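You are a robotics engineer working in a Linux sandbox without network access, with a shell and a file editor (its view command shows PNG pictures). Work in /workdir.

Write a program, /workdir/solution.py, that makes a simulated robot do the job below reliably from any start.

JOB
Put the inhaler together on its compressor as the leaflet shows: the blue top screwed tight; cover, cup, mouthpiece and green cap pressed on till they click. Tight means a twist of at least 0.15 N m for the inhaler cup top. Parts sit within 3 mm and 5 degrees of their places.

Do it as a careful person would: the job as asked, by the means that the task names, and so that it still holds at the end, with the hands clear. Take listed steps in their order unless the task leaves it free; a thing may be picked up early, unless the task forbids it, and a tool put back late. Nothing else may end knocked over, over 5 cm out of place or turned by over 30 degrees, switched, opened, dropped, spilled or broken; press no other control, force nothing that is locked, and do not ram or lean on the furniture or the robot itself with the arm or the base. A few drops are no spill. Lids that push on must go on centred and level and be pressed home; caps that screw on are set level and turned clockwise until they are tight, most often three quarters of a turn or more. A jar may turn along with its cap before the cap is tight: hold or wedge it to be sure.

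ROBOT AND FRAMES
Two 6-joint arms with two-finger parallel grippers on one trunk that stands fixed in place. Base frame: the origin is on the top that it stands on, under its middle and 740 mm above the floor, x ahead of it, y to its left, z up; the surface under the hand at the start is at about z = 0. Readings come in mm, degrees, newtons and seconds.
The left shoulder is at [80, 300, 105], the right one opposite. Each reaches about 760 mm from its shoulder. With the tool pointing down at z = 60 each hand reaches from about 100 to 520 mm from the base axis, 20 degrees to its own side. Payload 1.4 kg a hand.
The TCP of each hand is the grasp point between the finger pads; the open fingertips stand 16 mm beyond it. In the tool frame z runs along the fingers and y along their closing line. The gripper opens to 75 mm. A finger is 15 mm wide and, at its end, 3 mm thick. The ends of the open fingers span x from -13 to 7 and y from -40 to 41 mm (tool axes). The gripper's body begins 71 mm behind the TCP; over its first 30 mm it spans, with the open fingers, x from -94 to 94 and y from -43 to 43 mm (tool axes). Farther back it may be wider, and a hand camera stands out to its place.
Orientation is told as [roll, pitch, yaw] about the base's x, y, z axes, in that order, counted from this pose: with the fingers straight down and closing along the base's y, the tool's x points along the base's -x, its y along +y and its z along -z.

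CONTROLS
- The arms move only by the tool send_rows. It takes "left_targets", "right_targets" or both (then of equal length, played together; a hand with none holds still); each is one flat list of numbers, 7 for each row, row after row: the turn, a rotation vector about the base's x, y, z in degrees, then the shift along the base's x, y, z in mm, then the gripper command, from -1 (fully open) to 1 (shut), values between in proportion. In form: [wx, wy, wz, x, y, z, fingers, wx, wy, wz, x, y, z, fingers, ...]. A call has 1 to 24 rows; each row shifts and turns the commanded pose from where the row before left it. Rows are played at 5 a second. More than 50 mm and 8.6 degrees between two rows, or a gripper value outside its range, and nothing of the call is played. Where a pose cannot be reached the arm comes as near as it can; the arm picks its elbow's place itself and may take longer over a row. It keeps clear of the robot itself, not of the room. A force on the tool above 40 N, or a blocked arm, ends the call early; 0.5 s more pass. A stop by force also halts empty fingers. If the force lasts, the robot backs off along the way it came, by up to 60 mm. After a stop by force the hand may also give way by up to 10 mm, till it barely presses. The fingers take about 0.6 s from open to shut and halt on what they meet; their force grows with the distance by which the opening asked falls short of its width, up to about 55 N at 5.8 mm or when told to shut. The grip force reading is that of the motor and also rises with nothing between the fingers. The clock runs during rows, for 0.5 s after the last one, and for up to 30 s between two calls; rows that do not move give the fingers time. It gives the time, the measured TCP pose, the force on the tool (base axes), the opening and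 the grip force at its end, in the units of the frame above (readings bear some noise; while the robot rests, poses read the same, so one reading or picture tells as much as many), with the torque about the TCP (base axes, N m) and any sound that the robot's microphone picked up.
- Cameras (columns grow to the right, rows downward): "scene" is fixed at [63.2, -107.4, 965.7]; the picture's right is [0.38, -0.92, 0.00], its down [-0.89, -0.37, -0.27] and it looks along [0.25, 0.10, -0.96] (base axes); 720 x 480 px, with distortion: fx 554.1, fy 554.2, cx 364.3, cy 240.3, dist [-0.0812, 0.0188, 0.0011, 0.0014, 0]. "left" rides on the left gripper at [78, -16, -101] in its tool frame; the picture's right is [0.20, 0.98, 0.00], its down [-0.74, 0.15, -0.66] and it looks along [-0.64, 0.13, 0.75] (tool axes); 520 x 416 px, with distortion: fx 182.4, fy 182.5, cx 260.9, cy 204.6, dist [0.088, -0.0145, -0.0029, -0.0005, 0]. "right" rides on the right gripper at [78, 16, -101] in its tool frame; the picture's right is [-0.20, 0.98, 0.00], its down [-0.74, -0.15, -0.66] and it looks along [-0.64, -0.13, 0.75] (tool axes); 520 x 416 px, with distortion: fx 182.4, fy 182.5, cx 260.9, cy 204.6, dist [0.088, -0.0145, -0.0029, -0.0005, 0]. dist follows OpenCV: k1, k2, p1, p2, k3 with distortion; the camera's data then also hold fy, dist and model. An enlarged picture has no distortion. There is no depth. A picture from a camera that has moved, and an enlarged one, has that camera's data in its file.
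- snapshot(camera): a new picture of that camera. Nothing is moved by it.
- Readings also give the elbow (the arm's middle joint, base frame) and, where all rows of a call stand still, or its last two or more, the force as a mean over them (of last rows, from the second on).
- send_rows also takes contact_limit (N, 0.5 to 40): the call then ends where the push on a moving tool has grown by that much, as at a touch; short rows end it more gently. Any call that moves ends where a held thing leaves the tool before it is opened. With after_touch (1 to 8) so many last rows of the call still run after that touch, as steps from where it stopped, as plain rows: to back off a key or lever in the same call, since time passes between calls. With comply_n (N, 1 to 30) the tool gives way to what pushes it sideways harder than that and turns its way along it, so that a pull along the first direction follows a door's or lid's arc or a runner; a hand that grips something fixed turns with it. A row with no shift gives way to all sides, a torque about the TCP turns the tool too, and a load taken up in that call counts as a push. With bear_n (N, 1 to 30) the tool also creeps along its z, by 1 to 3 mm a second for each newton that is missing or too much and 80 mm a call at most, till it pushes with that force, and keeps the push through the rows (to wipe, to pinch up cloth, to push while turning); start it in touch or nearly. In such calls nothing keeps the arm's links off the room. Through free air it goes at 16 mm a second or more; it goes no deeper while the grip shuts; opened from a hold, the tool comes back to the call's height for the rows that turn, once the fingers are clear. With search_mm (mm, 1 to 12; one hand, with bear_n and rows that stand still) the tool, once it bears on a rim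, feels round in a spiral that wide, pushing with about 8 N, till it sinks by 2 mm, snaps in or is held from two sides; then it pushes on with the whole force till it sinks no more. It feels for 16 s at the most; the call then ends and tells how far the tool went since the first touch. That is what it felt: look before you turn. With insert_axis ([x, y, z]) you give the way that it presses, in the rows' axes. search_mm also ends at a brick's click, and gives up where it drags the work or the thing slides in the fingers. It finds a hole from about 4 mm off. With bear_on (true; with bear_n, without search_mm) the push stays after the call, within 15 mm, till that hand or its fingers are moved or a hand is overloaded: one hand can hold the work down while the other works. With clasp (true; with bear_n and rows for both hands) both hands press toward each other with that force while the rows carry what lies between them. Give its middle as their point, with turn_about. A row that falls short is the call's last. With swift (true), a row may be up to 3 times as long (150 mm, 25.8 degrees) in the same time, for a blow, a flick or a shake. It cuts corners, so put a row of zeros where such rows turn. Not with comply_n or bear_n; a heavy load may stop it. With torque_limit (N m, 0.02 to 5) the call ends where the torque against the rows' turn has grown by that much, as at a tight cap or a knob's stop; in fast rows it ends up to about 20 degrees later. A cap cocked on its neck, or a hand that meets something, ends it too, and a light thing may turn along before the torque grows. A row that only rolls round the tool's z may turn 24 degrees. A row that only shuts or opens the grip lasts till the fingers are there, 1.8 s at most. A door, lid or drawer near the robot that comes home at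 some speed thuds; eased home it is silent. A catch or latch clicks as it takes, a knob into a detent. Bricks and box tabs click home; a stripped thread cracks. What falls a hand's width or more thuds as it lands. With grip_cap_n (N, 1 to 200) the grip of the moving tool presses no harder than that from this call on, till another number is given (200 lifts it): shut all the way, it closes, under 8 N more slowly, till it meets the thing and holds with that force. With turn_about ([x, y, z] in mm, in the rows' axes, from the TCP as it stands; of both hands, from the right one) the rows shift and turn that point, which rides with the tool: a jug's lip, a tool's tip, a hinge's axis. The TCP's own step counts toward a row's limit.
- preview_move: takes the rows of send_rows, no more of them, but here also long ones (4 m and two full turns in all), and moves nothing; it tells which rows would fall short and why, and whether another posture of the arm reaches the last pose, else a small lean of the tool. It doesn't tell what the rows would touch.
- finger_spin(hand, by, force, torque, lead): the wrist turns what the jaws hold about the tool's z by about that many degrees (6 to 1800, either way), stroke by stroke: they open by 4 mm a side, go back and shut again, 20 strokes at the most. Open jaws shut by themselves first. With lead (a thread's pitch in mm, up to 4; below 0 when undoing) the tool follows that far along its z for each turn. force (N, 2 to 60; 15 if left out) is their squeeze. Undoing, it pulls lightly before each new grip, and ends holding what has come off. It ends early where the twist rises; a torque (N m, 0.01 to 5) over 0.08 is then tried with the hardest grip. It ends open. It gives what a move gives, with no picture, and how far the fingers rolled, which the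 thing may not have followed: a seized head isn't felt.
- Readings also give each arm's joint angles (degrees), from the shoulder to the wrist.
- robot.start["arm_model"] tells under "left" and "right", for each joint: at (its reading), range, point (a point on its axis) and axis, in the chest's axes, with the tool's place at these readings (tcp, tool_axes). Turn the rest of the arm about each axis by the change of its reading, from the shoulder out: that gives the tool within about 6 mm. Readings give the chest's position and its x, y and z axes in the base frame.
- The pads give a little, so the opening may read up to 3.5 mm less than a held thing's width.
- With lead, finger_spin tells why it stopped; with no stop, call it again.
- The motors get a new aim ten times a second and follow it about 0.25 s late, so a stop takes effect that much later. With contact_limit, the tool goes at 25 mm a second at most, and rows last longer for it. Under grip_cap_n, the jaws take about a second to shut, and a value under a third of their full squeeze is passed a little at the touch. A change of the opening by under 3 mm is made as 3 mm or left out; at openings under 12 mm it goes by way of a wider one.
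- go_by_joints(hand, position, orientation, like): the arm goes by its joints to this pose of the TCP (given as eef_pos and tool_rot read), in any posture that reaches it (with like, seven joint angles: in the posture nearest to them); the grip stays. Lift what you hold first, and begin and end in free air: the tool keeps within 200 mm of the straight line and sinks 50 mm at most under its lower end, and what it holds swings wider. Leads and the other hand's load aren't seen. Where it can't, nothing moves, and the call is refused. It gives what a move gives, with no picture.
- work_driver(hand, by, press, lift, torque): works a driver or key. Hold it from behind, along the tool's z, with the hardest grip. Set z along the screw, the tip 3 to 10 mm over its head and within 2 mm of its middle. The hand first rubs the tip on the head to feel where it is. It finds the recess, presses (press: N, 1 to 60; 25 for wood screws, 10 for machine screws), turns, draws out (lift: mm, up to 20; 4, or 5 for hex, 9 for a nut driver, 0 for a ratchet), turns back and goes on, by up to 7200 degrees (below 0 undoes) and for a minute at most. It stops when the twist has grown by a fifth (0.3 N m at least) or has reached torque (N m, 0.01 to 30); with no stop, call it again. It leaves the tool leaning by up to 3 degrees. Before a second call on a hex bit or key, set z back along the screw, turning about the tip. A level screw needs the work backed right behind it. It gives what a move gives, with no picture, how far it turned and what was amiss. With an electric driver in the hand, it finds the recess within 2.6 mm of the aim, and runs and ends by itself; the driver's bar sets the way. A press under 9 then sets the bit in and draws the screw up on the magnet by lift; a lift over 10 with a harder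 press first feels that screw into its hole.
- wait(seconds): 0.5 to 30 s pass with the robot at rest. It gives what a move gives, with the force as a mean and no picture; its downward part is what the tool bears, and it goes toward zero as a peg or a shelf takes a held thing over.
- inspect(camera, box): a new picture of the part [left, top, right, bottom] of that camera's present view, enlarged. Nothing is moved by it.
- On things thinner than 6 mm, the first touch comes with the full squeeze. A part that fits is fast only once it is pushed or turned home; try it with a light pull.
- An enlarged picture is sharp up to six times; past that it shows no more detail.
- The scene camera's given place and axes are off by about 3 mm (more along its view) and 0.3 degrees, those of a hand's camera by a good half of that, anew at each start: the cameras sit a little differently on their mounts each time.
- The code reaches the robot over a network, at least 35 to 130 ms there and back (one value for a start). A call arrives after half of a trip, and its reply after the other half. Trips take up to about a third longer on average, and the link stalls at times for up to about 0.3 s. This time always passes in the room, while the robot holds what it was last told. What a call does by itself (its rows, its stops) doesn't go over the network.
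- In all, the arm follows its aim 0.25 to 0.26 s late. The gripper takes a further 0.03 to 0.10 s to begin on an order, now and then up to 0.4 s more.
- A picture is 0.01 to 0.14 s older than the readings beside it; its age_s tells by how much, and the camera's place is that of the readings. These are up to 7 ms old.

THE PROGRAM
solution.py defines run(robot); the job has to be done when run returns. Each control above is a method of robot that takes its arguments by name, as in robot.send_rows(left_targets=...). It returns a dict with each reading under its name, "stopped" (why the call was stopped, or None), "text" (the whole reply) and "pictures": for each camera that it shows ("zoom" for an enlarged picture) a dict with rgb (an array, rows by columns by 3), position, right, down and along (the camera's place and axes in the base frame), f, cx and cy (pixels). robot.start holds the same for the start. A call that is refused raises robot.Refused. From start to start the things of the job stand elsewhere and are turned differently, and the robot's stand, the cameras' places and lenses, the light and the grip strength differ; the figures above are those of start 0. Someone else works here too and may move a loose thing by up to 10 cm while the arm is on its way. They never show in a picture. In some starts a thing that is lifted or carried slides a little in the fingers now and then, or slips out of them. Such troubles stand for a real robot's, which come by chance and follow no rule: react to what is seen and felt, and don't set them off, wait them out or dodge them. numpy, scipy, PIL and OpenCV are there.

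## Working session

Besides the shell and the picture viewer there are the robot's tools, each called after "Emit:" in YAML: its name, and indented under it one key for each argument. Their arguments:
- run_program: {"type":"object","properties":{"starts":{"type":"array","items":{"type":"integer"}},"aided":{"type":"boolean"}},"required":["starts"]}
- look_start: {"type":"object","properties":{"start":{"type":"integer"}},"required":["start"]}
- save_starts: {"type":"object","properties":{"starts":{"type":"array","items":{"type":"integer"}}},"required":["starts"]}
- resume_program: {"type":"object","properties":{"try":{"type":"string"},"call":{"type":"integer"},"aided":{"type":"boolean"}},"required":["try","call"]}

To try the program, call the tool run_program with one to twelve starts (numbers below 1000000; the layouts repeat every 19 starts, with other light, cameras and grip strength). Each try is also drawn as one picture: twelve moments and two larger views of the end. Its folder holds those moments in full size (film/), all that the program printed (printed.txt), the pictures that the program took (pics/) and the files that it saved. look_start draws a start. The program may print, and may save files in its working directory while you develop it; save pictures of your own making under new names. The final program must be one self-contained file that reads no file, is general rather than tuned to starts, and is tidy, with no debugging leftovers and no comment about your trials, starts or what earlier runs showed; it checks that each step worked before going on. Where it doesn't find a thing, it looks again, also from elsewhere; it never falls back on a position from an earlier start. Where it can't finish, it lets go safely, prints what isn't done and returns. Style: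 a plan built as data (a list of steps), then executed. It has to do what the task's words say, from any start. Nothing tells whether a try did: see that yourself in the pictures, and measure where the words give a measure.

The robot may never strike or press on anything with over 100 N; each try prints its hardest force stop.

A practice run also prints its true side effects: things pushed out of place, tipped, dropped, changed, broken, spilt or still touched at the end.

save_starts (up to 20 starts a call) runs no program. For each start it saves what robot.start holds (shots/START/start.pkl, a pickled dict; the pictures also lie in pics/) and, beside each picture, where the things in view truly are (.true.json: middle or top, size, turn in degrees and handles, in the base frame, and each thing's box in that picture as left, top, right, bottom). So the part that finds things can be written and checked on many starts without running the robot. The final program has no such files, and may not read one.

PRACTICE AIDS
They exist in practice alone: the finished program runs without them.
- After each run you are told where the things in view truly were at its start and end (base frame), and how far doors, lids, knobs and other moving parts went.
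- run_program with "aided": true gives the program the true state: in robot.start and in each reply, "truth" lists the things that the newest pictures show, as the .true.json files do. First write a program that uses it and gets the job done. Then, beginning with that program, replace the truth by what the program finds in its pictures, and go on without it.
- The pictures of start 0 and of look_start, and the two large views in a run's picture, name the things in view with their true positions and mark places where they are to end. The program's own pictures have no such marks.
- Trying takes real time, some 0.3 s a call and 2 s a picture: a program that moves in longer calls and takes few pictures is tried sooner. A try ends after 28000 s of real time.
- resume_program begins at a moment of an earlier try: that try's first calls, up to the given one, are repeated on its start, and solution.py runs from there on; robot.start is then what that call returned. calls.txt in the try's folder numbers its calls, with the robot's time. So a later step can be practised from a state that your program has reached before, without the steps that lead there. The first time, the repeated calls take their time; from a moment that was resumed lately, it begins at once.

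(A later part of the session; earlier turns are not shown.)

```bash
cd /workdir; cat src/models.py; cat src/arm.py
```

```text
# ---------------------------------------------------------------- the things of the job (mm)

MAT, WHITE = np.array([-0.23, -0.34, 0.1, 0.12]), np.array([0.0, 0.0, 0.08, 0.11])
PALE_BLUE = np.array([-0.13, -0.16, 0.07, 0.08])
BOARD_TOP, DECK, SOCKET, SPIGOT = 8.0, 75.6, -45.8, 39.9
BOARD_HALF, MAT_HALF = np.array([265.0, 135.0]), np.array([260.0, 130.0])
PITCH = 3.0
SEATED = 2.8  # a part that is seen no higher over its seat is down
PEG = np.array([161.0, 65.0, 0.0])


def corners(*spans):
    return np.array(list(itertools.product(*spans)), float)


def board_shape():
    (x, y), z = MAT_HALF, BOARD_TOP
    lines = [line for s in (1, -1) for line in (((12 - x, s * y, z), (x - 12, s * y, z), (0, s, 0), BRIGHTER_OUT),
                                                ((s * x, 12 - y, z), (s * x, y - 12, z), (s, 0, 0), BRIGHTER_OUT))]
    return Group([Hull(corners(*np.outer(BOARD_HALF, (-1, 1)), (0, z - 0.3))), Print(UP, lines, spacing=2.0)])


def compressor_shape():
    body = Block((-84.8, -54.8, 10.8), (84.8, 54.8, DECK), 9.0)
    spigot = Lathe([(0, -1, -1), (3.8, -1, -1), (3.8, 0), (3.8, 11.2, 0), (2.0, 13.1, 0), (0, 13.1)])
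    socket = Lathe([(0, -1, -1), (15, -1, -1), (15, 0), (15, 9.3), (14, 10.6), (11, 10.6), (10, 9.3), (10, 0), (0, 0)])
    disc = Print(UP, circles=[(np.array([SPIGOT, 0, DECK]), 21.9, CREASE)])
    return Group([body, disc, (spigot, pose(p=(SPIGOT, 0, DECK))), (socket, pose(p=(SOCKET, 0, DECK)))])


def mouthpiece_shape(colour):
    body = Lathe([(0, 16), (11.4, 16, -1), (11.4, 0), (14.45, 0), (14.45, 38), (11, 38), (11, 45.7), (8.3, 45.7),
                  (8.3, 20, -1), (0, 20)])
    spout = Lathe([(0, 9, -1), (9.05, 9, -1), (9.05, 13, 0), (9, 24.8, 0), (7.05, 40.6, 0), (7.05, 48.5), (7.9, 48.5),
                   (7.9, 51.5), (5.9, 51.5), (5.9, 30, -1), (0, 30)])
    placing = pose(axes(spin(1, -18.0)[:, 0], (0, 1, 0)) @ np.diag([1.3, 1, 1]), (0, 0, 22.5))
    return Group([body, (spout, placing)], colour)


def hand_shape(width):
    """The fingers and the gripper's body, in the tool's frame."""
    sections = ((-5, 6, 16, 2.5), (-19, 7, 0, 5), (-36, 7, -20, 10), (-72, 7, -48, 30), (-95, 7, -56, 30))
    fingers = [Hull([(x, s * (width / 2 + t), z) for back, front, z, thick in pair for x in (back, front)
                     for t in (0, thick)]) for s in (1, -1) for pair in (sections[:3], sections[2:])]
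    return Group(fingers + [Hull(corners((-95, 11), (-70, 70), (-54, -90))), Hull(corners((-75, -12), (-32, 32), (-90, -190)))])


def hand_balls(hand):
    """Spheres that fill the shut fingers, the gripper's body and its camera: middle, radius, finger (1, -1 or 0)."""
    rows = ((14.5, 1.5, (5.5, 0.5, -4.5)), (9, 2, (5, -3, -10)), (2, 2.8, (4.5, -5, -14.5)), (-7, 3.7, (3.5, -9, -21)),
            (-18, 5.5, (1.5, -14, -29)), (-31, 9, (-1, -21, -40)), (-46, 14, (-5, -32, -58)), (-57, 15, (-83,)))
    balls = [(x, s * r, z, r, s) for z, r, xs in rows for x in xs for s in (1, -1)]
    balls += [(x, y, -74, 19, 0) for x in (-5, -42, -79) for y in (-33, 0, 33)]
    balls += [(-44, 0, z, 33, 0) for z in (-105, -135, -165)]
    balls += [(x, -SIDE[hand] * x / 5, -112, 11, 0) for x in (5, 25, 45, 65)] + [(88, -SIDE[hand] * 17, -105, 20, 0)]
    return np.array(balls, float)


HAND_BALLS = {hand: hand_balls(hand) for hand in SIDE}
FINGERTIPS = 30  # so many of the spheres come first
LINK_BALLS = np.array([np.r_[np.eye(6)[k] * (1 - s) + np.eye(6)[k + 1] * s, radius]
                       for k, radius, count in ((1, 46, 6), (2, 46, 6), (3, 40, 2)) for s in np.arange(count) / count])


def hand_middles(hand, T, width):
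    """Where the hand's spheres lie, for one or many tool poses and openings."""
    balls = HAND_BALLS[hand]
    local = balls[:, :3] + np.multiply.outer(np.divide(width, 2), np.outer(balls[:, 4], (0, 1, 0)))
    return local @ np.swapaxes(T[..., :3, :3], -1, -2) + T[..., None, :3, 3]


class Part:
    """A loose part: its shape, where the fingers can hold it and how it sits on the compressor.

    bands: (radius, from, to) of its straight walls; seat: its pose on the compressor; squeeze: the grip (N);
    rests: (turn, height, likelihood) of its ways to lie. Heights over the seat: clear, of what stands there;
    sink, of the rim that takes it; rise, of where it rests before it is pressed or screwed home.
    """

    def __init__(self, shape, bands, seat, sink, squeeze, rests, clicks=False, play=14.0, length=0.0, stroke=0,
                 rise=1.0, clear=0.0):
        self.shape, self.bands, self.seat, self.sink, self.squeeze = shape, bands, seat, sink, squeeze
        self.round, self.clicks, self.play = isinstance(shape, Lathe), clicks, play
        self.length, self.stroke, self.rise, self.clear = length, stroke, rise, max(clear, sink)
        self.flips = [np.eye(4)] + [pose(spin(1, 180), UP * length)] * (self.round and length > 0)
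        self.points = np.unique(np.vstack(shape.pieces).round(1), axis=0)
        self.rests = [(R, -(self.points @ R[2]).min(), likely) for R, likely in rests]


def on_deck(x, height, yaw=0.0):
    return pose(spin(2, yaw), (x, 0, DECK + height))


def rests_of(steady, *others):
    return [(spin(1, tilt), 1.0 if tilt in steady else 0.0) for tilt in (*steady, *others)]


PARTS = {
    "filter": Part(Lathe([(0, 0), (8.2, 0), (9.3, 1.3), (9.3, 20.7), (8.2, 22), (0, 22)], np.array([0.08, 0.53, 0.1, 0.17])),
                   [(9.3, 1.5, 20.5)], on_deck(SOCKET, 0), 10.0, 8.0, rests_of((0, 90)), length=22.0),
    "cover": Part(Lathe([(0, 23), (15.5, 23, -1), (15.5, 0), (18.5, 0), (18.5, 22.7), (16.5, 25.9), (0, 25.9)],
                        np.array([-0.035, -0.055, 0.07, 0.1])),
                  [(18.5, 0, 22.5)], on_deck(SOCKET, 0), 10.0, 25.0, rests_of((0,), 90, 180), clicks=True, clear=22.0),
    "cup": Part(Lathe([(0, 0), (16.7, 0), (18.9, 2), (18.9, 38), (17.2, 38, 0), (17.2, 47, 0), (16.5, 48), (15.5, 48),
                       (15.5, 15, -1), (0, 15)], np.array([-0.07, -0.08, 0.11, 0.17]), clear=True),
                [(18.9, 2, 38)], on_deck(SPIGOT, 0), 13.0, 25.0, rests_of((0, 90), 180), clicks=True, play=22.0),
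    "cone": Part(Lathe([(0, 0), (12.7, 0), (12.7, 1, 0), (7.6, 8.2), (7.45, 21, 0), (6, 28.3, 0), (6, 44.7), (5.1, 46), (0, 46)],
                       np.array([0.58, 0.87, 0.25, 0.3])),
                 [(6.0, 29, 44.5)], on_deck(SPIGOT, 16.4), 32.0, 12.0, rests_of((0,), 98.5)),
    "top": Part(Lathe([(0, 12), (18.5, 12, -1), (18.5, 0), (21.8, 0), (21.8, 14), (14.4, 22), (14.4, 26), (11.35, 26), (11.35, 40.4),
                       (10.3, 42.1), (8.8, 42.1), (8.8, 20, -1), (0, 20)], np.array([-0.62, -0.64, 0.27, 0.24])),
                [(21.8, 0, 14), (11.35, 26, 40.4)], on_deck(SPIGOT, 39.4), 9.5, 25.0, rests_of((0,), 90, 110.5, 180), stroke=75, rise=9.0, clear=23.0),
    "mouthpiece": Part(mouthpiece_shape(np.array([0.01, 0.02, 0.08, 0.12])),
                       [(14.45, 0, 38), (11.0, 38, 45.7)], on_deck(SPIGOT, 65.4, -90), 16.0, 25.0,
                       [(spin(1, 90) @ spin(2, s * 85.3), 1.0) for s in (1, -1)] + rests_of((), 0, 41), clicks=True, play=10.0, length=45.7, rise=7.0),
    "cap": Part(Lathe([(0, 10), (11.3, 10, -1), (11.3, 0), (14.4, 0), (14.4, 10.8), (13.1, 13.2), (0, 13.2)],
                      np.array([-0.7, 0.07, 0.3, 0.22])),
                [(14.4, 0, 10.8)], on_deck(SPIGOT, 103.4), 8.0, 25.0, rests_of((0,), 90, 180), clicks=True),
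}
SHAPES = {
    "board": board_shape(),
    "peg": Lathe([(0, 8, -1), (10, 8, -1), (10, 21, -1), (0, 21)]),
    "plates": Group([Hull(corners((20, 100), (200 * s, 400 * s), (0, 10))) for s in (1, -1)]),
    "compressor": compressor_shape(),
    "leaflet": Hull([(x, y, z) for x in (-230, 230) for y, z in ((-2, 0), (120, 268), (195, 0), (195, 268))]),
    **{name: part.shape for name, part in PARTS.items()},
}


class World:
    """Where the things are believed to be. Parts on their seats follow the compressor.

    handled counts how often each part was taken; shunned lists the tool poses at which the present step went wrong,
    ghosts the sightings that have led nowhere.
    """

    def __init__(self):
        self.places, self.doubted, self.fitted = {"plates": np.eye(4)}, set(), []
        self.handled, self.shunned, self.ghosts = Counter(), [], []

    def put(self, name, T):
        if name in PARTS:
            points = apply(T, PARTS[name].points)
            T = shifted(T, UP * max(0.0, np.max(BOARD_TOP * (self.inside_board(points) > 3) - points[:, 2]) - 0.7))
        if name == "compressor":
            for part in filter(self.on_seat, PARTS):
                self.places[part] = T @ inv(self.places[name]) @ self.places[part]
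                self.doubted |= {part} - set(self.fitted)
        if name == "board":
            self.places["peg"] = T @ pose(p=PEG)
        self.places[name] = T
        self.doubted.discard(name)

    def forget(self, name):
        if name in self.places:
            self.ghosts.append((name, self.places.pop(name)))

    def mistrust(self, name, T):
        """By how much less a sighting counts where earlier ones were given up."""
        return 0.05 * sum(gap(T, P)[0] < 30 for other, P in self.ghosts if other == name)

    def seat(self, name):
        return self.places["compressor"] @ PARTS[name].seat

    def on_seat(self, name):
        """Whether a part was last seen on its seat, however high and however turned."""
        if name not in self.places or "compressor" not in self.places:
            return False
        x, y, z = apply(inv(self.seat(name)), self.places[name][:3, 3])
        return math.hypot(x, y) < 6 and -6 < z < PARTS[name].sink + 4

    def stands(self, name, high):
        """Whether a part was last seen upright on its seat, and no higher than this."""
        if not self.on_seat(name):
            return False
        off = inv(self.seat(name)) @ self.places[name]
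        return math.hypot(*off[:2, 3]) < 3 and off[2, 3] < high and angle(off[:3, 2], UP) < 7

    def yaw_left(self, name, T):
        """By how much a part at pose T has yet to turn clockwise."""
        return 0.0 if PARTS[name].round else wrap(bearing(T[:3, 0]) - bearing(self.seat(name)[:3, 0]))

    def is_home(self, name):
        return self.stands(name, SEATED) and abs(self.yaw_left(name, self.places[name])) < 4

    def righted(self, name):
        """Where a part is. One that stands on its seat is upright and centred, whatever the picture says."""
        T = self.places[name]
        if not self.stands(name, PARTS[name].sink + 3):
            return T
        seat = self.seat(name)[:3, 3]
        return pose(levelled(T)[:3, :3], seat + UP * max(0.0, T[2, 3] - seat[2]))

    def things(self, skip=()):
        return [(SHAPES[name], T) for name, T in self.places.items() if name not in skip]

    def inside_board(self, point):
        """How far a point lies within the board's outline."""
        return (BOARD_HALF - np.abs(apply(inv(self.places["board"]), point)[..., :2])).min(-1)

    def off_board(self, point):
        """The way from a point out over the board's nearest edge."""
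        local = apply(inv(self.places["board"]), point)[:2]
        k = np.argmin(BOARD_HALF - np.abs(local))
        return self.places["board"][:3, k] * np.sign(local[k])

    def level(self, point):
        """The height of what lies under a point."""
        return DECK if point[2] > DECK else BOARD_TOP * np.clip(0.75 + self.inside_board(point) / 20.0, 0, 1)

    def room(self, points, skip=()):
        """Distance from each point to the table and the things on it."""
        room = points[..., 2].copy()
        for shape, T in self.things(skip):
            near = np.sum((points - apply(T, shape.centre)) ** 2, -1) < (shape.radius + 65.0) ** 2
            room[near] = np.minimum(room[near], shape.depth(apply(inv(T), points[near])))
        return room


# ---------------------------------------------------------------- the arms

class Setback(Exception):
    """A move or a step did not go as planned."""


MISHAPS = (Setback, ArithmeticError, LookupError, ValueError, cv2.error)  # a senseless picture may upset the sums, too


class Rig:
    """The robot with its latest readings, and the clicks heard from the part that is being fitted."""

    def __init__(self, robot):
        self.robot, self.readings, self.clicks = robot, dict(robot.start), 0
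        self.arms = {hand: Arm(self, hand) for hand in SIDE}

    def call(self, control, **arguments):
        try:
            reply = getattr(self.robot, control)(**arguments)
        except self.robot.Refused as refusal:
            raise Setback(f"{control} was refused: {refusal}") from refusal
        self.readings.update(reply)
        for hand, arm in self.arms.items():
            if f"{hand}_eef_pos" in reply:
                arm.update()
        heard = str(reply.get("heard"))
        self.clicks = max(0, self.clicks + ("snap" in heard or "click" in heard) - ("pop" in heard))
        return reply

    def picture(self, camera, box=None):
        if box is None:
            reply = self.call("snapshot", camera=camera)
        else:
            reply = self.call("inspect", camera=camera, box=[float(b) for b in box])
        return next(iter(reply["pictures"].values()))


class Arm:
    """One arm. It is aimed past its goal by the slack that friction leaves in each joint.

    error holds what pictures have taught about it: an offset for each joint's reading and a shift.
    """

    def __init__(self, rig, hand):
        self.rig, self.hand = rig, hand
        self.update()
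        self.aim, self.width, self.held = self.q, 75.0, None
        self.slack, self.droop = np.array([0.38, 0.7, 0.85, 0.85, 0.5, 0.5]), np.array([0, 0.1, 0.1, 0.1, 0, 0])
        self.error, self.doubt = np.zeros(9), np.diag([1.0, 0.7, 0.9, 2.0, 2.3, 2.8, 4.0, 4.0, 2.0]) ** 2

    def read(self, name):
        return self.rig.readings[f"{self.hand}_{name}"]

    def update(self):
        turning = Rotation.from_euler("xyz", self.read("tool_rot"), degrees=True).as_matrix()
        self.told = pose(turning @ TOOL_DOWN, self.read("eef_pos"))

    @property
    def q(self):
        return joints_for(self.hand, self.told)

    @property
    def tool(self):
        return self.tool_at(self.q)

    def tool_at(self, q):
        return shifted(chain(self.hand, q + self.error[:6])[0], self.error[6:])

    def joints_at(self, T):
        return joints_for(self.hand, shifted(T, -self.error[6:])) - self.error[:6]

    def take_aim(self):
        """Make the commanded pose known again, after the start or a stop."""
        q = np.clip(self.q, JOINT_LOW, JOINT_HIGH)
        T = chain(self.hand, q)[0]
        angles = Rotation.from_matrix(T[:3, :3] @ TOOL_DOWN).as_euler("xyz", degrees=True)
        with contextlib.suppress(Setback):
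            self.rig.call("go_by_joints", hand=self.hand, position=T[:3, 3].tolist(), orientation=angles.tolist())
            self.aim = q

    def play(self, aims, last_width=None, **options):
        """Send the joints' aims, one row each, or more where the step is too long for one."""
        aims = np.vstack([self.aim, np.clip(aims, JOINT_LOW, JOINT_HIGH)])
        rows = []
        for a, b in zip(aims, aims[1:]):
            far, wide = gap(*chain(self.hand, [a, b])[0])
            tools = chain(self.hand, np.linspace(a, b, 2 + int(max(far / 44.0, wide / 7.6))))[0]
            rows += [np.r_[turn_of(B[:3, :3] @ A[:3, :3].T), B[:3, 3] - A[:3, 3], 1.0 - self.width / 37.5]
                     for A, B in zip(tools, tools[1:])]
        if last_width is not None:
            self.width = last_width
            rows += [np.r_[np.zeros(6), 1.0 - last_width / 37.5]] * 2
        for k in range(0, len(rows), 24):
            targets = {f"{self.hand}_targets": np.ravel(rows[k:k + 24]).tolist()}
            reply = self.rig.call("send_rows", **targets, **options)
            if reply["stopped"] or "out of reach" in reply["text"]:
                self.take_aim()
                raise Setback(f"the {self.hand} arm stopped: {reply['stopped'] or 'out of reach'}")
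        self.aim = aims[-1]

    def follow(self, corners, pace=1.0, lead=0.0, **options):
        """Go through joint postures, easing in and out."""
        path = np.vstack([self.q, corners])
        path = np.vstack([np.linspace(a, b, 6)[:-1] for a, b in zip(path, path[1:])] + [path[-1]])
        tools = chain(self.hand, path)[0]
        length = np.r_[0, np.cumsum([max(np.divide(gap(A, B), (26.0, 4.5))) + 1e-9 for A, B in zip(tools, tools[1:])])]
        s = np.linspace(0, 1, int(length[-1] / pace + 2 * math.sqrt(length[-1] / pace)) + 3)
        s = (s + s * s * (3 - 2 * s)) / 2
        goals = np.column_stack([np.interp(s * length[-1], length, joint) for joint in path.T])
        ways, stuck = [np.zeros(6)], goals[0]
        for goal in goals[1:]:
            moved = np.abs(goal - stuck) > 0.06
            ways.append(np.where(moved, np.sign(goal - stuck), ways[-1]))
            stuck = np.where(moved, goal, stuck)
        aims = goals + np.array(ways) * self.slack - self.droop + np.outer(np.minimum(4 * s, 1), np.broadcast_to(lead, 6))
        self.doubt = self.doubt + DRIFT * min(1.0, 0.015 + length[-1] / 16)
        self.play(np.vstack([aims[1:], aims[-1], aims[-1]]), **options)
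        return ways[-1] * (np.abs(goals[-1] - goals[-3]) > 0.15)

    def go(self, corners, pace=1.0):
        """Follow a way through free air and learn the joints' slack from where they come to rest."""
        way = self.follow(corners, pace)
        goal = np.atleast_2d(corners)[-1]
        miss = self.q - goal
        if np.abs(miss).max() > 3.5 or gap(self.tool, self.tool_at(goal))[0] > 14:
            self.take_aim()
            raise Setback(f"the {self.hand} arm fell short")
        miss = np.clip(miss, -0.6, 0.6)
        self.slack, self.droop = self.slack - 0.1 * miss * way, self.droop + 0.1 * miss * np.abs(way)

    def line(self, *tools):
        """Joint postures along straight lines through these tool poses."""
        tools = [self.tool, *tools]
        way = self.joints_at(np.array([blend(A, B, s) for A, B in zip(tools, tools[1:]) for s in (1 / 3, 2 / 3, 1)]))
        if joint_room(way).min() < -1.5:
            raise Setback(f"out of the {self.hand} arm's reach")
        return way

    def arc(self, first, axis, sweep):
        """Joint postures that turn a tool pose clockwise about an upright axis, as far as they are in reach."""
        turns = np.linspace(0, sweep, 2 + int(abs(sweep) / 7.6))
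        way = self.joints_at(np.array([turned(first, -UP * a, axis) for a in turns]))
        return way[:1 + np.argmax(np.r_[joint_room(way[1:]) < 1, True])]

    def rates(self, point):
        """How far a point of the tool shifts for a degree of each joint."""
        return joint_rates(self.hand, self.q, apply(self.told, point))[:, :3]

    def trim(self, point, goal, within):
        """Bring a point of the tool to a goal with short pulses, stronger ones for a joint that sticks."""
        share, weights, boost = np.array([0, 0.6, 0.35, 1, 1, 0]), np.array([1, 1, 0.15]), np.zeros(6)
        for _ in range(8):
            q, miss = self.q, goal - apply(self.tool, point)
            miss[2] *= abs(miss[2]) > 2.0
            if np.linalg.norm(miss) < within:
                break
            rates = self.rates(point) * weights
            shared = rates.T * share
            step = share * (shared.T @ np.linalg.solve(shared @ shared.T + 0.01 * np.eye(3), miss * weights))
            step = step * (np.abs(step) * np.linalg.norm(rates, axis=1) > 0.22) / max(1.0, np.abs(step).max() / 1.2)
            way = np.sign(step)
            self.play(q + step - self.droop + np.outer([1.0, 1.0, 1.0, 0.3, 0.3], way * (self.slack + boost)))
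            boost += np.clip(0.6 * (q + step - self.q) * way, -0.15, 0.2)

    def dip(self, point, depth):
        """Lower a point of the tool by the shoulder alone. Friction holds the other joints, so it keeps its line."""
        turning = np.r_[np.linspace(0, depth / -self.rates(point)[1, 2], 7)[[0, 1, 2, 3, 4, 5, 6, 6, 6]]]
        self.play(self.q - self.droop + np.outer(turning + self.slack[1], np.eye(6)[1]))

    def stir(self, point, sideways, down):
        """Urge a point of the tool round in a circle and then down (N), on top of the push that it has."""
        forces = [heading(a) * sideways for a in range(0, 361, 45)] + [-UP * down * s for s in (0, 0.5, 1, 1, 0.5, 0, 0)]
        leads = np.array([lead_for(self.hand, self.q, force, apply(self.told, point)) for force in forces])
        self.play(self.aim + leads + np.tanh(leads / 0.2) * self.slack)

    def check_hold(self):
        """Make sure by the fingers' opening that the part is still between them."""
        held = self.held
        if not -4.5 < self.read("opening") - held.width < 2.5:
            self.held = None
            raise Setback(f"the {held.name} isn't in the hand")

    def fingers(self, width, force=None):
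        """Open or shut the fingers and wait till they stand still."""
        self.play([self.q - self.droop], min(width, 75.0), **({} if force is None else {"grip_cap_n": force}))
        for _ in range(4 if force else 0):
            before = self.read("opening")
            self.play([self.aim])
            if abs(self.read("opening") - before) < 0.3:
                break


DRIFT = np.diag([0.25, 0.25, 0.3, 0.7, 0.9, 1.4, 1.5, 1.5, 1.5]) ** 2
PARKED = {hand: joints_for(hand, pose(tool_axes(70 * s, 10), (130, 490 * s, 150))) for hand, s in SIDE.items()}
```

```bash
cd /workdir; cat src/plan.py
```

```text
# ---------------------------------------------------------------- planning holds and ways

STANDOFF, HOVER, GAPE, FULL_PUSH = 42.0, 12.0, 12.0, 24.0
FINGER_ENDS = np.array([(7.0, 0, 16), (-6.0, 0, 16)])
STEP = 15
TURNS = pose(spin(2, np.arange(0.0, 360.0, STEP)))


def dislike(value, needed, ample):
    """Nothing where a margin is ample, rising steeply to where it is just enough, and endless below that."""
    lack = np.clip((ample - value) / (ample - needed), 0, 1)
    return np.where(value < needed, np.inf, lack ** 2 + 3 * lack ** 8)


def pad_margin(points):
    """How far points in the tool's frame lie within the outline of the finger pads."""
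    x, z = points[..., 0], points[..., 2]
    return np.min([7 - x, 16 - z, (x + 19 - 0.875 * z) / 1.33, z + 12], 0)


Holds = namedtuple("Holds", "name tools widths costs")


@functools.cache
def holds_of(name):
    """The ways to hold a part across its axis. tools[k, turn] are in the part's frame."""
    part = PARTS[name]
    found, stoutest = [], max(band[0] for band in part.bands)
    for (radius, low, high), lean in itertools.product(part.bands, range(-170, 181, 10)):
        R, wall = tool_axes(0, lean), np.outer(np.arange(low + 0.5, high - 0.5, 0.5), UP)
        for height in np.arange(low - 12, high + 16, np.clip((high - low) / 12, 1.0, 3.0 if part.round else 1.5)):
            tcps = corners(np.arange(-14, 15.0), [0], [height])
            touch = np.min([np.clip((pad_margin((wall - tcps[:, None] + UP * off) @ R) - 0.5) / 4, 0, 1).sum(1) * 0.5
                            for off in (-1.5, 1.5)], 0)
            beyond = ((tcps[:, None] + FINGER_ENDS @ R.T)[..., 0] * np.sign(lean)).max(1)
            touch *= (beyond < 0.73 * stoutest) | (abs(R[0, 2]) < 0.6)
            k = np.argmax(np.minimum(touch, 13) - 0.12 * np.abs(tcps[:, 0] + 3 * R[0, 0]))
            if touch[k] > 1.0:
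                found.append((pose(R, tcps[k]), 2 * radius, 1.5 * dislike(touch[k], 0.0, 11.0)))
    for s, beyond in itertools.product((1, -1) if part.length else (), (0.45 * stoutest, 0.7 * stoutest)):
        found.append((pose(axes((1, 0, 0), (0, s, 0)), (beyond - 16, 0, part.length / 2)), part.length, 1.0))
    tools, widths, costs = map(np.array, zip(*found))
    tools, costs = TURNS @ tools[:, None], costs[:, None]

    def room(opened, off=0.0):
        middles = hand_middles("left", tools[:, :1] if part.round else tools, widths[:, None] + opened)
        return (part.shape.depth(middles + UP * off) - HAND_BALLS["left"][:, 3]).min(-1) + np.zeros(len(TURNS))

    costs = costs + np.where((room(0.0) < -0.3) | (room(part.play) < 1.5), np.inf, 0.0)
    costs += 0.8 * sum(np.minimum(room(0.0, off), room(0.0, -off)) < -0.3 for off in (1.0, 2.0))
    costs += 0.0 if part.round else dislike(room(part.play), 0.5, 4.5)
    usable = np.isfinite(costs).any(1)
    return Holds(name, tools[usable], widths[usable], costs[usable])


def holds_with(held):
    """The ways to hold a part, and as the last of them the way that it is held now."""
    name, tools, widths, costs = holds_of(held.name)
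    now = np.where(PARTS[name].round | (np.arange(len(TURNS)) == 0), 6.0, np.inf)
    return Holds(name, np.vstack([tools, [TURNS @ inv(held.grip)]]), np.r_[widths, held.width], np.vstack([costs, now]))


def robot_room(arm, points):
    """Distance from points to the robot's pole, its feet and its other arm."""
    other = arm.rig.arms[OTHER[arm.hand]]
    T, joints, _ = chain(other.hand, other.q)
    rods = [(np.zeros(3), UP * 1000, 30), (np.zeros(3), UP, 55), *((foot * (1, 1, 0), foot, 45) for foot in FOOT.values()),
            (joints[1], joints[2], 48), (joints[2], joints[3], 48), (joints[3], joints[4], 45),
            (joints[4], apply(T, (-35, 0, -70)), 62), (apply(T, (-20, 0, -70)), apply(T, (0, 0, -10)), 45),
            (joints[4], apply(T, (88, 0, -105)), 38)]
    return np.min([off_segment(points, a, b) - radius for a, b, radius in rods], 0)


def clearance(world, arm, q, width, skip=()):
    """The room left round the fingertips and round the rest of the arm, for many postures."""
    T, joints, _ = chain(arm.hand, q + arm.error[:6])
    hand, links = hand_middles(arm.hand, T, width) + arm.error[6:], LINK_BALLS[6:, :6] @ joints
    radii = np.r_[HAND_BALLS[arm.hand][:, 3], LINK_BALLS[6:, 6]]
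    room = world.room(np.concatenate([hand, links], -2), skip) - radii
    own = np.minimum(robot_room(arm, hand[:, FINGERTIPS - 2:]), off_segment(hand[:, FINGERTIPS - 2:], joints[:, None, 1], joints[:, None, 2]) - 45)
    own = np.concatenate([own, robot_room(arm, links[:, 3:]) - 10], 1) - np.r_[radii[FINGERTIPS - 2:-8], radii[-5:]]
    return room[:, :FINGERTIPS].min(1), np.minimum(room[:, FINGERTIPS:].min(1), own.min(1) - 8)


def camera_height(tool):
    return tool[..., 2, :] @ (78.0, 0.0, -101.0, 1.0)


def lift_for(world, name, P):
    """How far a part at pose P has to be lifted to come free."""
    x, y, z = apply(inv(world.seat(name)), P[:3, 3])
    return max(25.0, PARTS[name].clear + HOVER - z) if math.hypot(x, y) < 15 and z > -15 else 25.0


def strain(world, arm, holds, P, costs, lift):
    """The costs of the holds, grown by how awkward each is for a part at pose P; endless where the arm can't."""
    name, part = holds.name, PARTS[holds.name]
    tools = P @ holds.tools
    slope = np.abs(tools[..., 2, 1])
    cost = np.where((slope < 0.45) & (tools[..., 2, 2] < 0.1), costs + 8 * slope ** 2, np.inf)

    def add(judge):
        live = np.isfinite(cost)
        if live.any():
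            cost[live] += judge(tools[live], np.broadcast_to(holds.widths[:, None], live.shape)[live])

    def reach(T, _):
        q = arm.joints_at(T)
        postures = np.array([q, arm.joints_at(backed(T, STANDOFF)), arm.joints_at(shifted(T, UP * lift))])
        bend = np.maximum(postures[..., 2] - JOINT_LOW[2], 0)
        spare = np.minimum(joint_room(postures) + [[0], [2], [2]], bend ** 2 / 110).min(0)
        if arm.held or world.shunned:  # then what is barely in reach has to do
            spare = np.maximum(spare, 2.5 * (spare > 0.5))
        toll = dislike(spare, 2.5, 14.0) + 0.4 * (1 + T[:, 2, 2])
        if P[2, 3] > DECK - 6:
            eye = camera_height(T) - DECK
            toll += dislike(eye, -70.0, 30.0) + 1.2 * np.clip((15 - eye) / 30, 0, 1)
        for failed in world.shunned:
            alike = np.clip((np.einsum("nij,ij->n", T[:, :3, :3], failed[:3, :3]) - 2.6) / 0.4, 0, 1)
            toll += 1.2 * alike * (np.linalg.norm(T[:, :3, 3] - failed[:3, 3], axis=1) < 90)
        return toll

    def room(opened, back, needed):
        def judge(T, width):
            tips, rest = clearance(world, arm, arm.joints_at(backed(T, back)), np.minimum(width + opened, 75), (name,))
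            return (dislike(tips, needed, needed + 6.0) + dislike(rest, 2.5, 24.0)) / 2
        return judge

    for judge in (reach, room(part.play, 0.0, -0.5), room(0.0 if arm.held else -2.5, 0.0, -0.5),
                  room(part.play, STANDOFF / 2, 1.5), room(part.play + GAPE, STANDOFF, 1.5)):
        add(judge)
    return cost


def push_strain(arm, tools):
    """How hard it is for the soft joints to press straight down with the tool at these poses."""
    q = arm.joints_at(tools)
    lead = lead_for(arm.hand, q, -UP * FULL_PUSH)
    most = np.abs(lead).max(-1)
    return dislike(joint_room(q + lead), -6.0, 8.0) + dislike(38 - most, 0.0, 30.0) + most / 40


def swept(cost, steps):
    """The worst that each hold meets while its part is turned clockwise on its seat by some steps."""
    return np.max([np.roll(cost, k, -1) for k in range(steps + 1)], 0)


def free_spots(world, name, count=4):
    """Roomy, flat places for setting a part down on its way."""
    grid = corners(np.arange(170.0, 430.0, 10.0), np.arange(-260.0, 261.0, 10.0), [0]).reshape(26, 53, 3)
    room = np.min([np.minimum(SHAPES[n].depth(apply(inv(T), grid + UP * 20)), 90) for n, T in world.places.items()
                   if n not in (name, "board", "plates")], 0)
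    score = np.where(np.abs(world.inside_board(grid)) > PARTS[name].shape.radius + 8, room, 0)
    spots = [grid[i, j] for value, i, j in peaks(score - 0.06 * np.abs(grid[..., 1]), count, 9) if value > 35]
    return [spot + UP * world.level(spot) for spot in spots]


class Move(namedtuple("Move", "arm width start pick goal final sweep", defaults=[0.0])):
    """A part goes from start to goal, taken with the tool at pick. final: no further hold is needed."""

    def has_slid(self, far=7.0, wide=10.0):
        """Whether the part sits otherwise in the fingers than this move counts on."""
        held = self.arm.held
        return self.final and held.unseen or np.any(np.greater(gap(inv(held.grip), inv(self.start) @ self.pick), (far, wide)))


def table_stops(world, name, rests):
    """The poses in which a part may be set down on its way, in these ways to lie."""
    part = PARTS[name]
    for spot, (R, height, _) in itertools.product(free_spots(world, name), rests):
        for yaw in range(0, 360, 360 if part.round and abs(R[2, 2]) > 0.99 else 45):
            P = pose(spin(2, yaw) @ R, spot + UP * height)
            yield shifted(P, (spot - apply(P, part.shape.centre)) * (1, 1, 0))


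def plan_drop(world, arm):
    """A move that gets a held part out of the hand: as low, and as near to a way to rest, as the hand can bring it."""
    held, part = arm.held, PARTS[arm.held.name]
    yaws, leans, spots = np.int_(corners(range(-180, 180, 30), range(-30, 91, 3), range(4))).T
    spots = np.resize(free_spots(world, held.name), (4, 3))[spots]
    tools, width = pose(tool_axes(yaws, leans)), held.width + part.play
    ups = (tools @ held.grip)[:, 2]
    part_low = (ups[:, :3] @ part.points.T).min(1) + ups[:, 3]
    hand_low = (hand_middles(arm.hand, tools, width)[..., 2] - HAND_BALLS[arm.hand][:, 3]).min(1) - 3.0
    tools = shifted(tools, spots - np.outer(np.minimum(part_low, hand_low), UP))
    tilts = [np.abs(np.arccos(np.clip(ups[:, 2], -1, 1)) - math.acos(R[2, 2])) if part.round
             else np.arccos(np.clip(ups[:, :3] @ R[2], -1, 1)) for R, _, steady in part.rests if steady]
    q = arm.joints_at(tools)
    spare = np.minimum(joint_room(q), joint_room(arm.joints_at(backed(tools, STANDOFF))))
    cost = (np.maximum(part_low - hand_low, 0) / 3 + 4 * np.min(tilts, 0) + dislike(spare, 0.0, 20.0)
            + dislike(clearance(world, arm, q, width)[1], 0.0, 30.0))
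    if not np.isfinite(cost.min()):
        raise Setback(f"no room to put the {held.name} down")
    return Move(arm, held.width, arm.tool @ held.grip, arm.tool, tools[cost.argmin()] @ held.grip, False)


def plan_move(world, arms, name):
    """The first move of the best series that takes a part to its seat, if need be with stops for a new hold.

    The part may arrive turned any way; the less it has to turn clockwise afterwards, the better.
    """
    holder = next((a for a, arm in enumerate(arms) if arm.held), None)
    if holder is not None and arms[holder].held.unseen:
        return plan_drop(world, arms[holder])
    holds = holds_of(name) if holder is None else holds_with(arms[holder].held)
    part, stop_cost = PARTS[name], 3.0 + world.handled[name] / 2
    steps = np.arange(len(TURNS))
    turning = np.where(steps < 23, steps / 10, 0.3) * (not part.round)

    def strains(P, costs=holds.costs):
        return np.array([strain(world, arm, holds, P, costs, lift_for(world, name, P)) for arm in arms])

    def merged(cost):
        return cost.min(-1, keepdims=True) if part.round else cost

    if holder is None:
        starts = [world.righted(name) @ flip for flip in part.flips]
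        tables = [strains(P) for P in starts]
    else:
        starts, tables = [arms[holder].tool @ arms[holder].held.grip], [np.full((len(arms), *holds.costs.shape), np.inf)]
        tables[0][holder, -1, 0] = 0.0
    stations, seat = starts + [world.seat(name)], len(starts)
    arrival = swept(strains(stations[seat], 0.0), part.stroke // STEP)
    if part.clicks and part.round:
        arrival += [push_strain(arm, stations[seat] @ holds.tools) for arm in arms]
    tables.append(holds.costs + np.min([np.roll(arrival, -k, -1) + turning[k] for k in steps], 0))
    taking, fitting = merged(np.min(tables[:seat], 0)), merged(tables[seat])
    steady, others = ([rest for rest in part.rests if rest[2] == likely] for likely in (1.0, 0.0))
    for rests, bearable in (([], taking.min() + fitting.min() + 2 * stop_cost), (steady, np.inf), (others, np.inf)):
        stations += table_stops(world, name, rests)
        tables += [strains(P) for P in stations[len(tables):]]
        flat = np.array([merged(table).ravel() for table in tables])
        legs = np.array([(row + flat).min(1) for row in flat]) + stop_cost
        left, following = dijkstra(np.where(np.isfinite(legs), legs, 0), indices=seat, return_predecessors=True)
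        if left[:seat].min() < bearable:
            break
    start = np.argmin(left[:seat])
    to = following[start]
    if to < seat and holder is not None:
        return plan_drop(world, arms[holder])
    if to < seat:
        world.forget(name)
        raise Setback(f"no way to take the {name} to its place")
    a, k, both = np.unravel_index(np.argmin(flat[start] + flat[to]), fitting.shape)
    first, last = (tables[s][a, k].argmin() if part.round else both for s in (start, to))
    if to == seat:
        last = np.argmin(arrival[a, k] + np.roll(turning, first))
    pick, place = stations[start] @ holds.tools[k, first], stations[to] @ holds.tools[k, last]
    goal = place @ inv(pick) @ stations[start]
    return Move(arms[a], holds.widths[k], stations[start], pick, goal, to == seat)


def plan_turn(world, arms, name):
    """A hold from above on a part that stands on its seat, for the first of the strokes that turn it clockwise.

    For a part that clicks, the push counts as one more step after the last turn.
    """
    part, holds, P = PARTS[name], holds_of(name), world.righted(name)
    if not world.stands(name, part.sink + 3):
        raise Setback(f"the {name} sits askew")
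    way = 195.0 if part.stroke else (world.yaw_left(name, P) + 20) % 360 - 20
    needed = max(0, math.ceil((way - 4) / STEP))
    stout = np.where(np.isclose(holds.widths, 2 * part.bands[0][0]), 0.0, np.inf)[:, None]
    home = pose(P[:3, :3], world.seat(name)[:3, 3])
    strains = np.array([strain(world, arm, holds, home, stout, part.sink) for arm in arms])
    pushing = np.roll([push_strain(arm, home @ holds.tools) for arm in arms], needed, -1)
    own, last = holds.costs + 2.5 * part.clicks * (1 + holds.tools[..., 2, 2]), needed + part.clicks

    def costs(begin, end):
        return own + np.roll(swept(strains, min(end, needed) - begin), begin, -1) + (pushing if end > needed else 0)

    to_come = 0.35 * np.arange(last, -1, -1.0)
    for begin in () if part.stroke else range(last - 1, 0, -1):
        to_come[begin] = 2.0 + min(costs(begin, end).min() + to_come[end] for end in range(begin + 1, last + 1))
    total, steps = min((costs(0, end).min() + to_come[end], end) for end in range(1, last + 1))
    if not np.isfinite(total):
        raise Setback(f"no way to take hold of the {name} on its seat")
    a, k, first = np.unravel_index(np.argmin(costs(0, steps)), strains.shape)
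    sweep = STEP * steps if steps < needed else way
    return Move(arms[a], holds.widths[k], P, P @ holds.tools[k, first], turned(P, -UP * sweep, P[:3, 3]),
                steps == last, sweep)


def route(world, arm, goal, wanted=22.0):
    """Corners of a way through free air to a posture, with whatever the hand holds."""
    start, skip = arm.q, (arm.held.name,) if arm.held else ()
    weights = np.array([1.3, 1.2, 1.0, 0.7, 0.6, 0.4])
    if joint_room(goal) < -1.5:
        raise Setback(f"out of the {arm.hand} arm's reach")

    def room(q):
        tips, rest = clearance(world, arm, q, arm.width if not arm.held else arm.held.width, skip)
        if arm.held:
            T = arm.tool_at(q) @ arm.held.grip
            points = PARTS[arm.held.name].points[::4] @ np.swapaxes(T[:, :3, :3], 1, 2) + T[:, None, :3, 3]
            tips = np.minimum(tips, world.room(points, skip).min(1))
        return np.min([tips, rest, arm.tool_at(q)[:, 2, 3] - 75], 0)

    ends = np.array([start, goal])
    end_room, end_places = room(ends), arm.tool_at(ends)[:, :3, 3]

    def free(q):
        away = np.linalg.norm(arm.tool_at(q)[:, None, :3, 3] - end_places, axis=-1)
        return room(q) >= np.minimum(wanted, (end_room - 3.0 + wanted / 60 * np.maximum(away - 8, 0)).min(1))

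    rng = np.random.default_rng(1)
    nodes = start + (goal - start) * rng.choice([0, 0, 0.25, 0.5, 0.75, 1, 1], (500, 1))
    nodes = nodes + rng.normal(size=nodes.shape) * rng.choice([6, 14, 28], (500, 1)) - (0, 8, 4, 4, 0, 0)
    nodes = np.vstack([arm.joints_at(shifted(arm.tool_at(ends), UP * rise)) for rise in (30, 60, 100)] + [nodes])
    nodes = np.clip(nodes, JOINT_LOW + 3, JOINT_HIGH - 3)
    nodes = np.vstack([ends, nodes[free(nodes)][:160]])
    lengths = np.linalg.norm((nodes[:, None] - nodes) * weights, axis=-1) + 12.0
    checked = set()
    for _ in range(400):
        _, following = dijkstra(lengths, indices=1, return_predecessors=True)
        path = [0]
        while path[-1] > 1 or len(path) == 1:
            path.append(following[path[-1]])
        if path[-1] < 0:
            break
        for a, b in zip(path, path[1:]):
            if (a, b) not in checked and not free(np.linspace(nodes[a], nodes[b], int(lengths[a, b] / 1.5))).all():
                lengths[a, b] = lengths[b, a] = 0
                break
            checked.add((a, b))
        else:
            return nodes[path[1:]]
    if wanted > 5:
        return route(world, arm, goal, wanted / 2)
    raise Setback(f"no free way for the {arm.hand} arm")
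```

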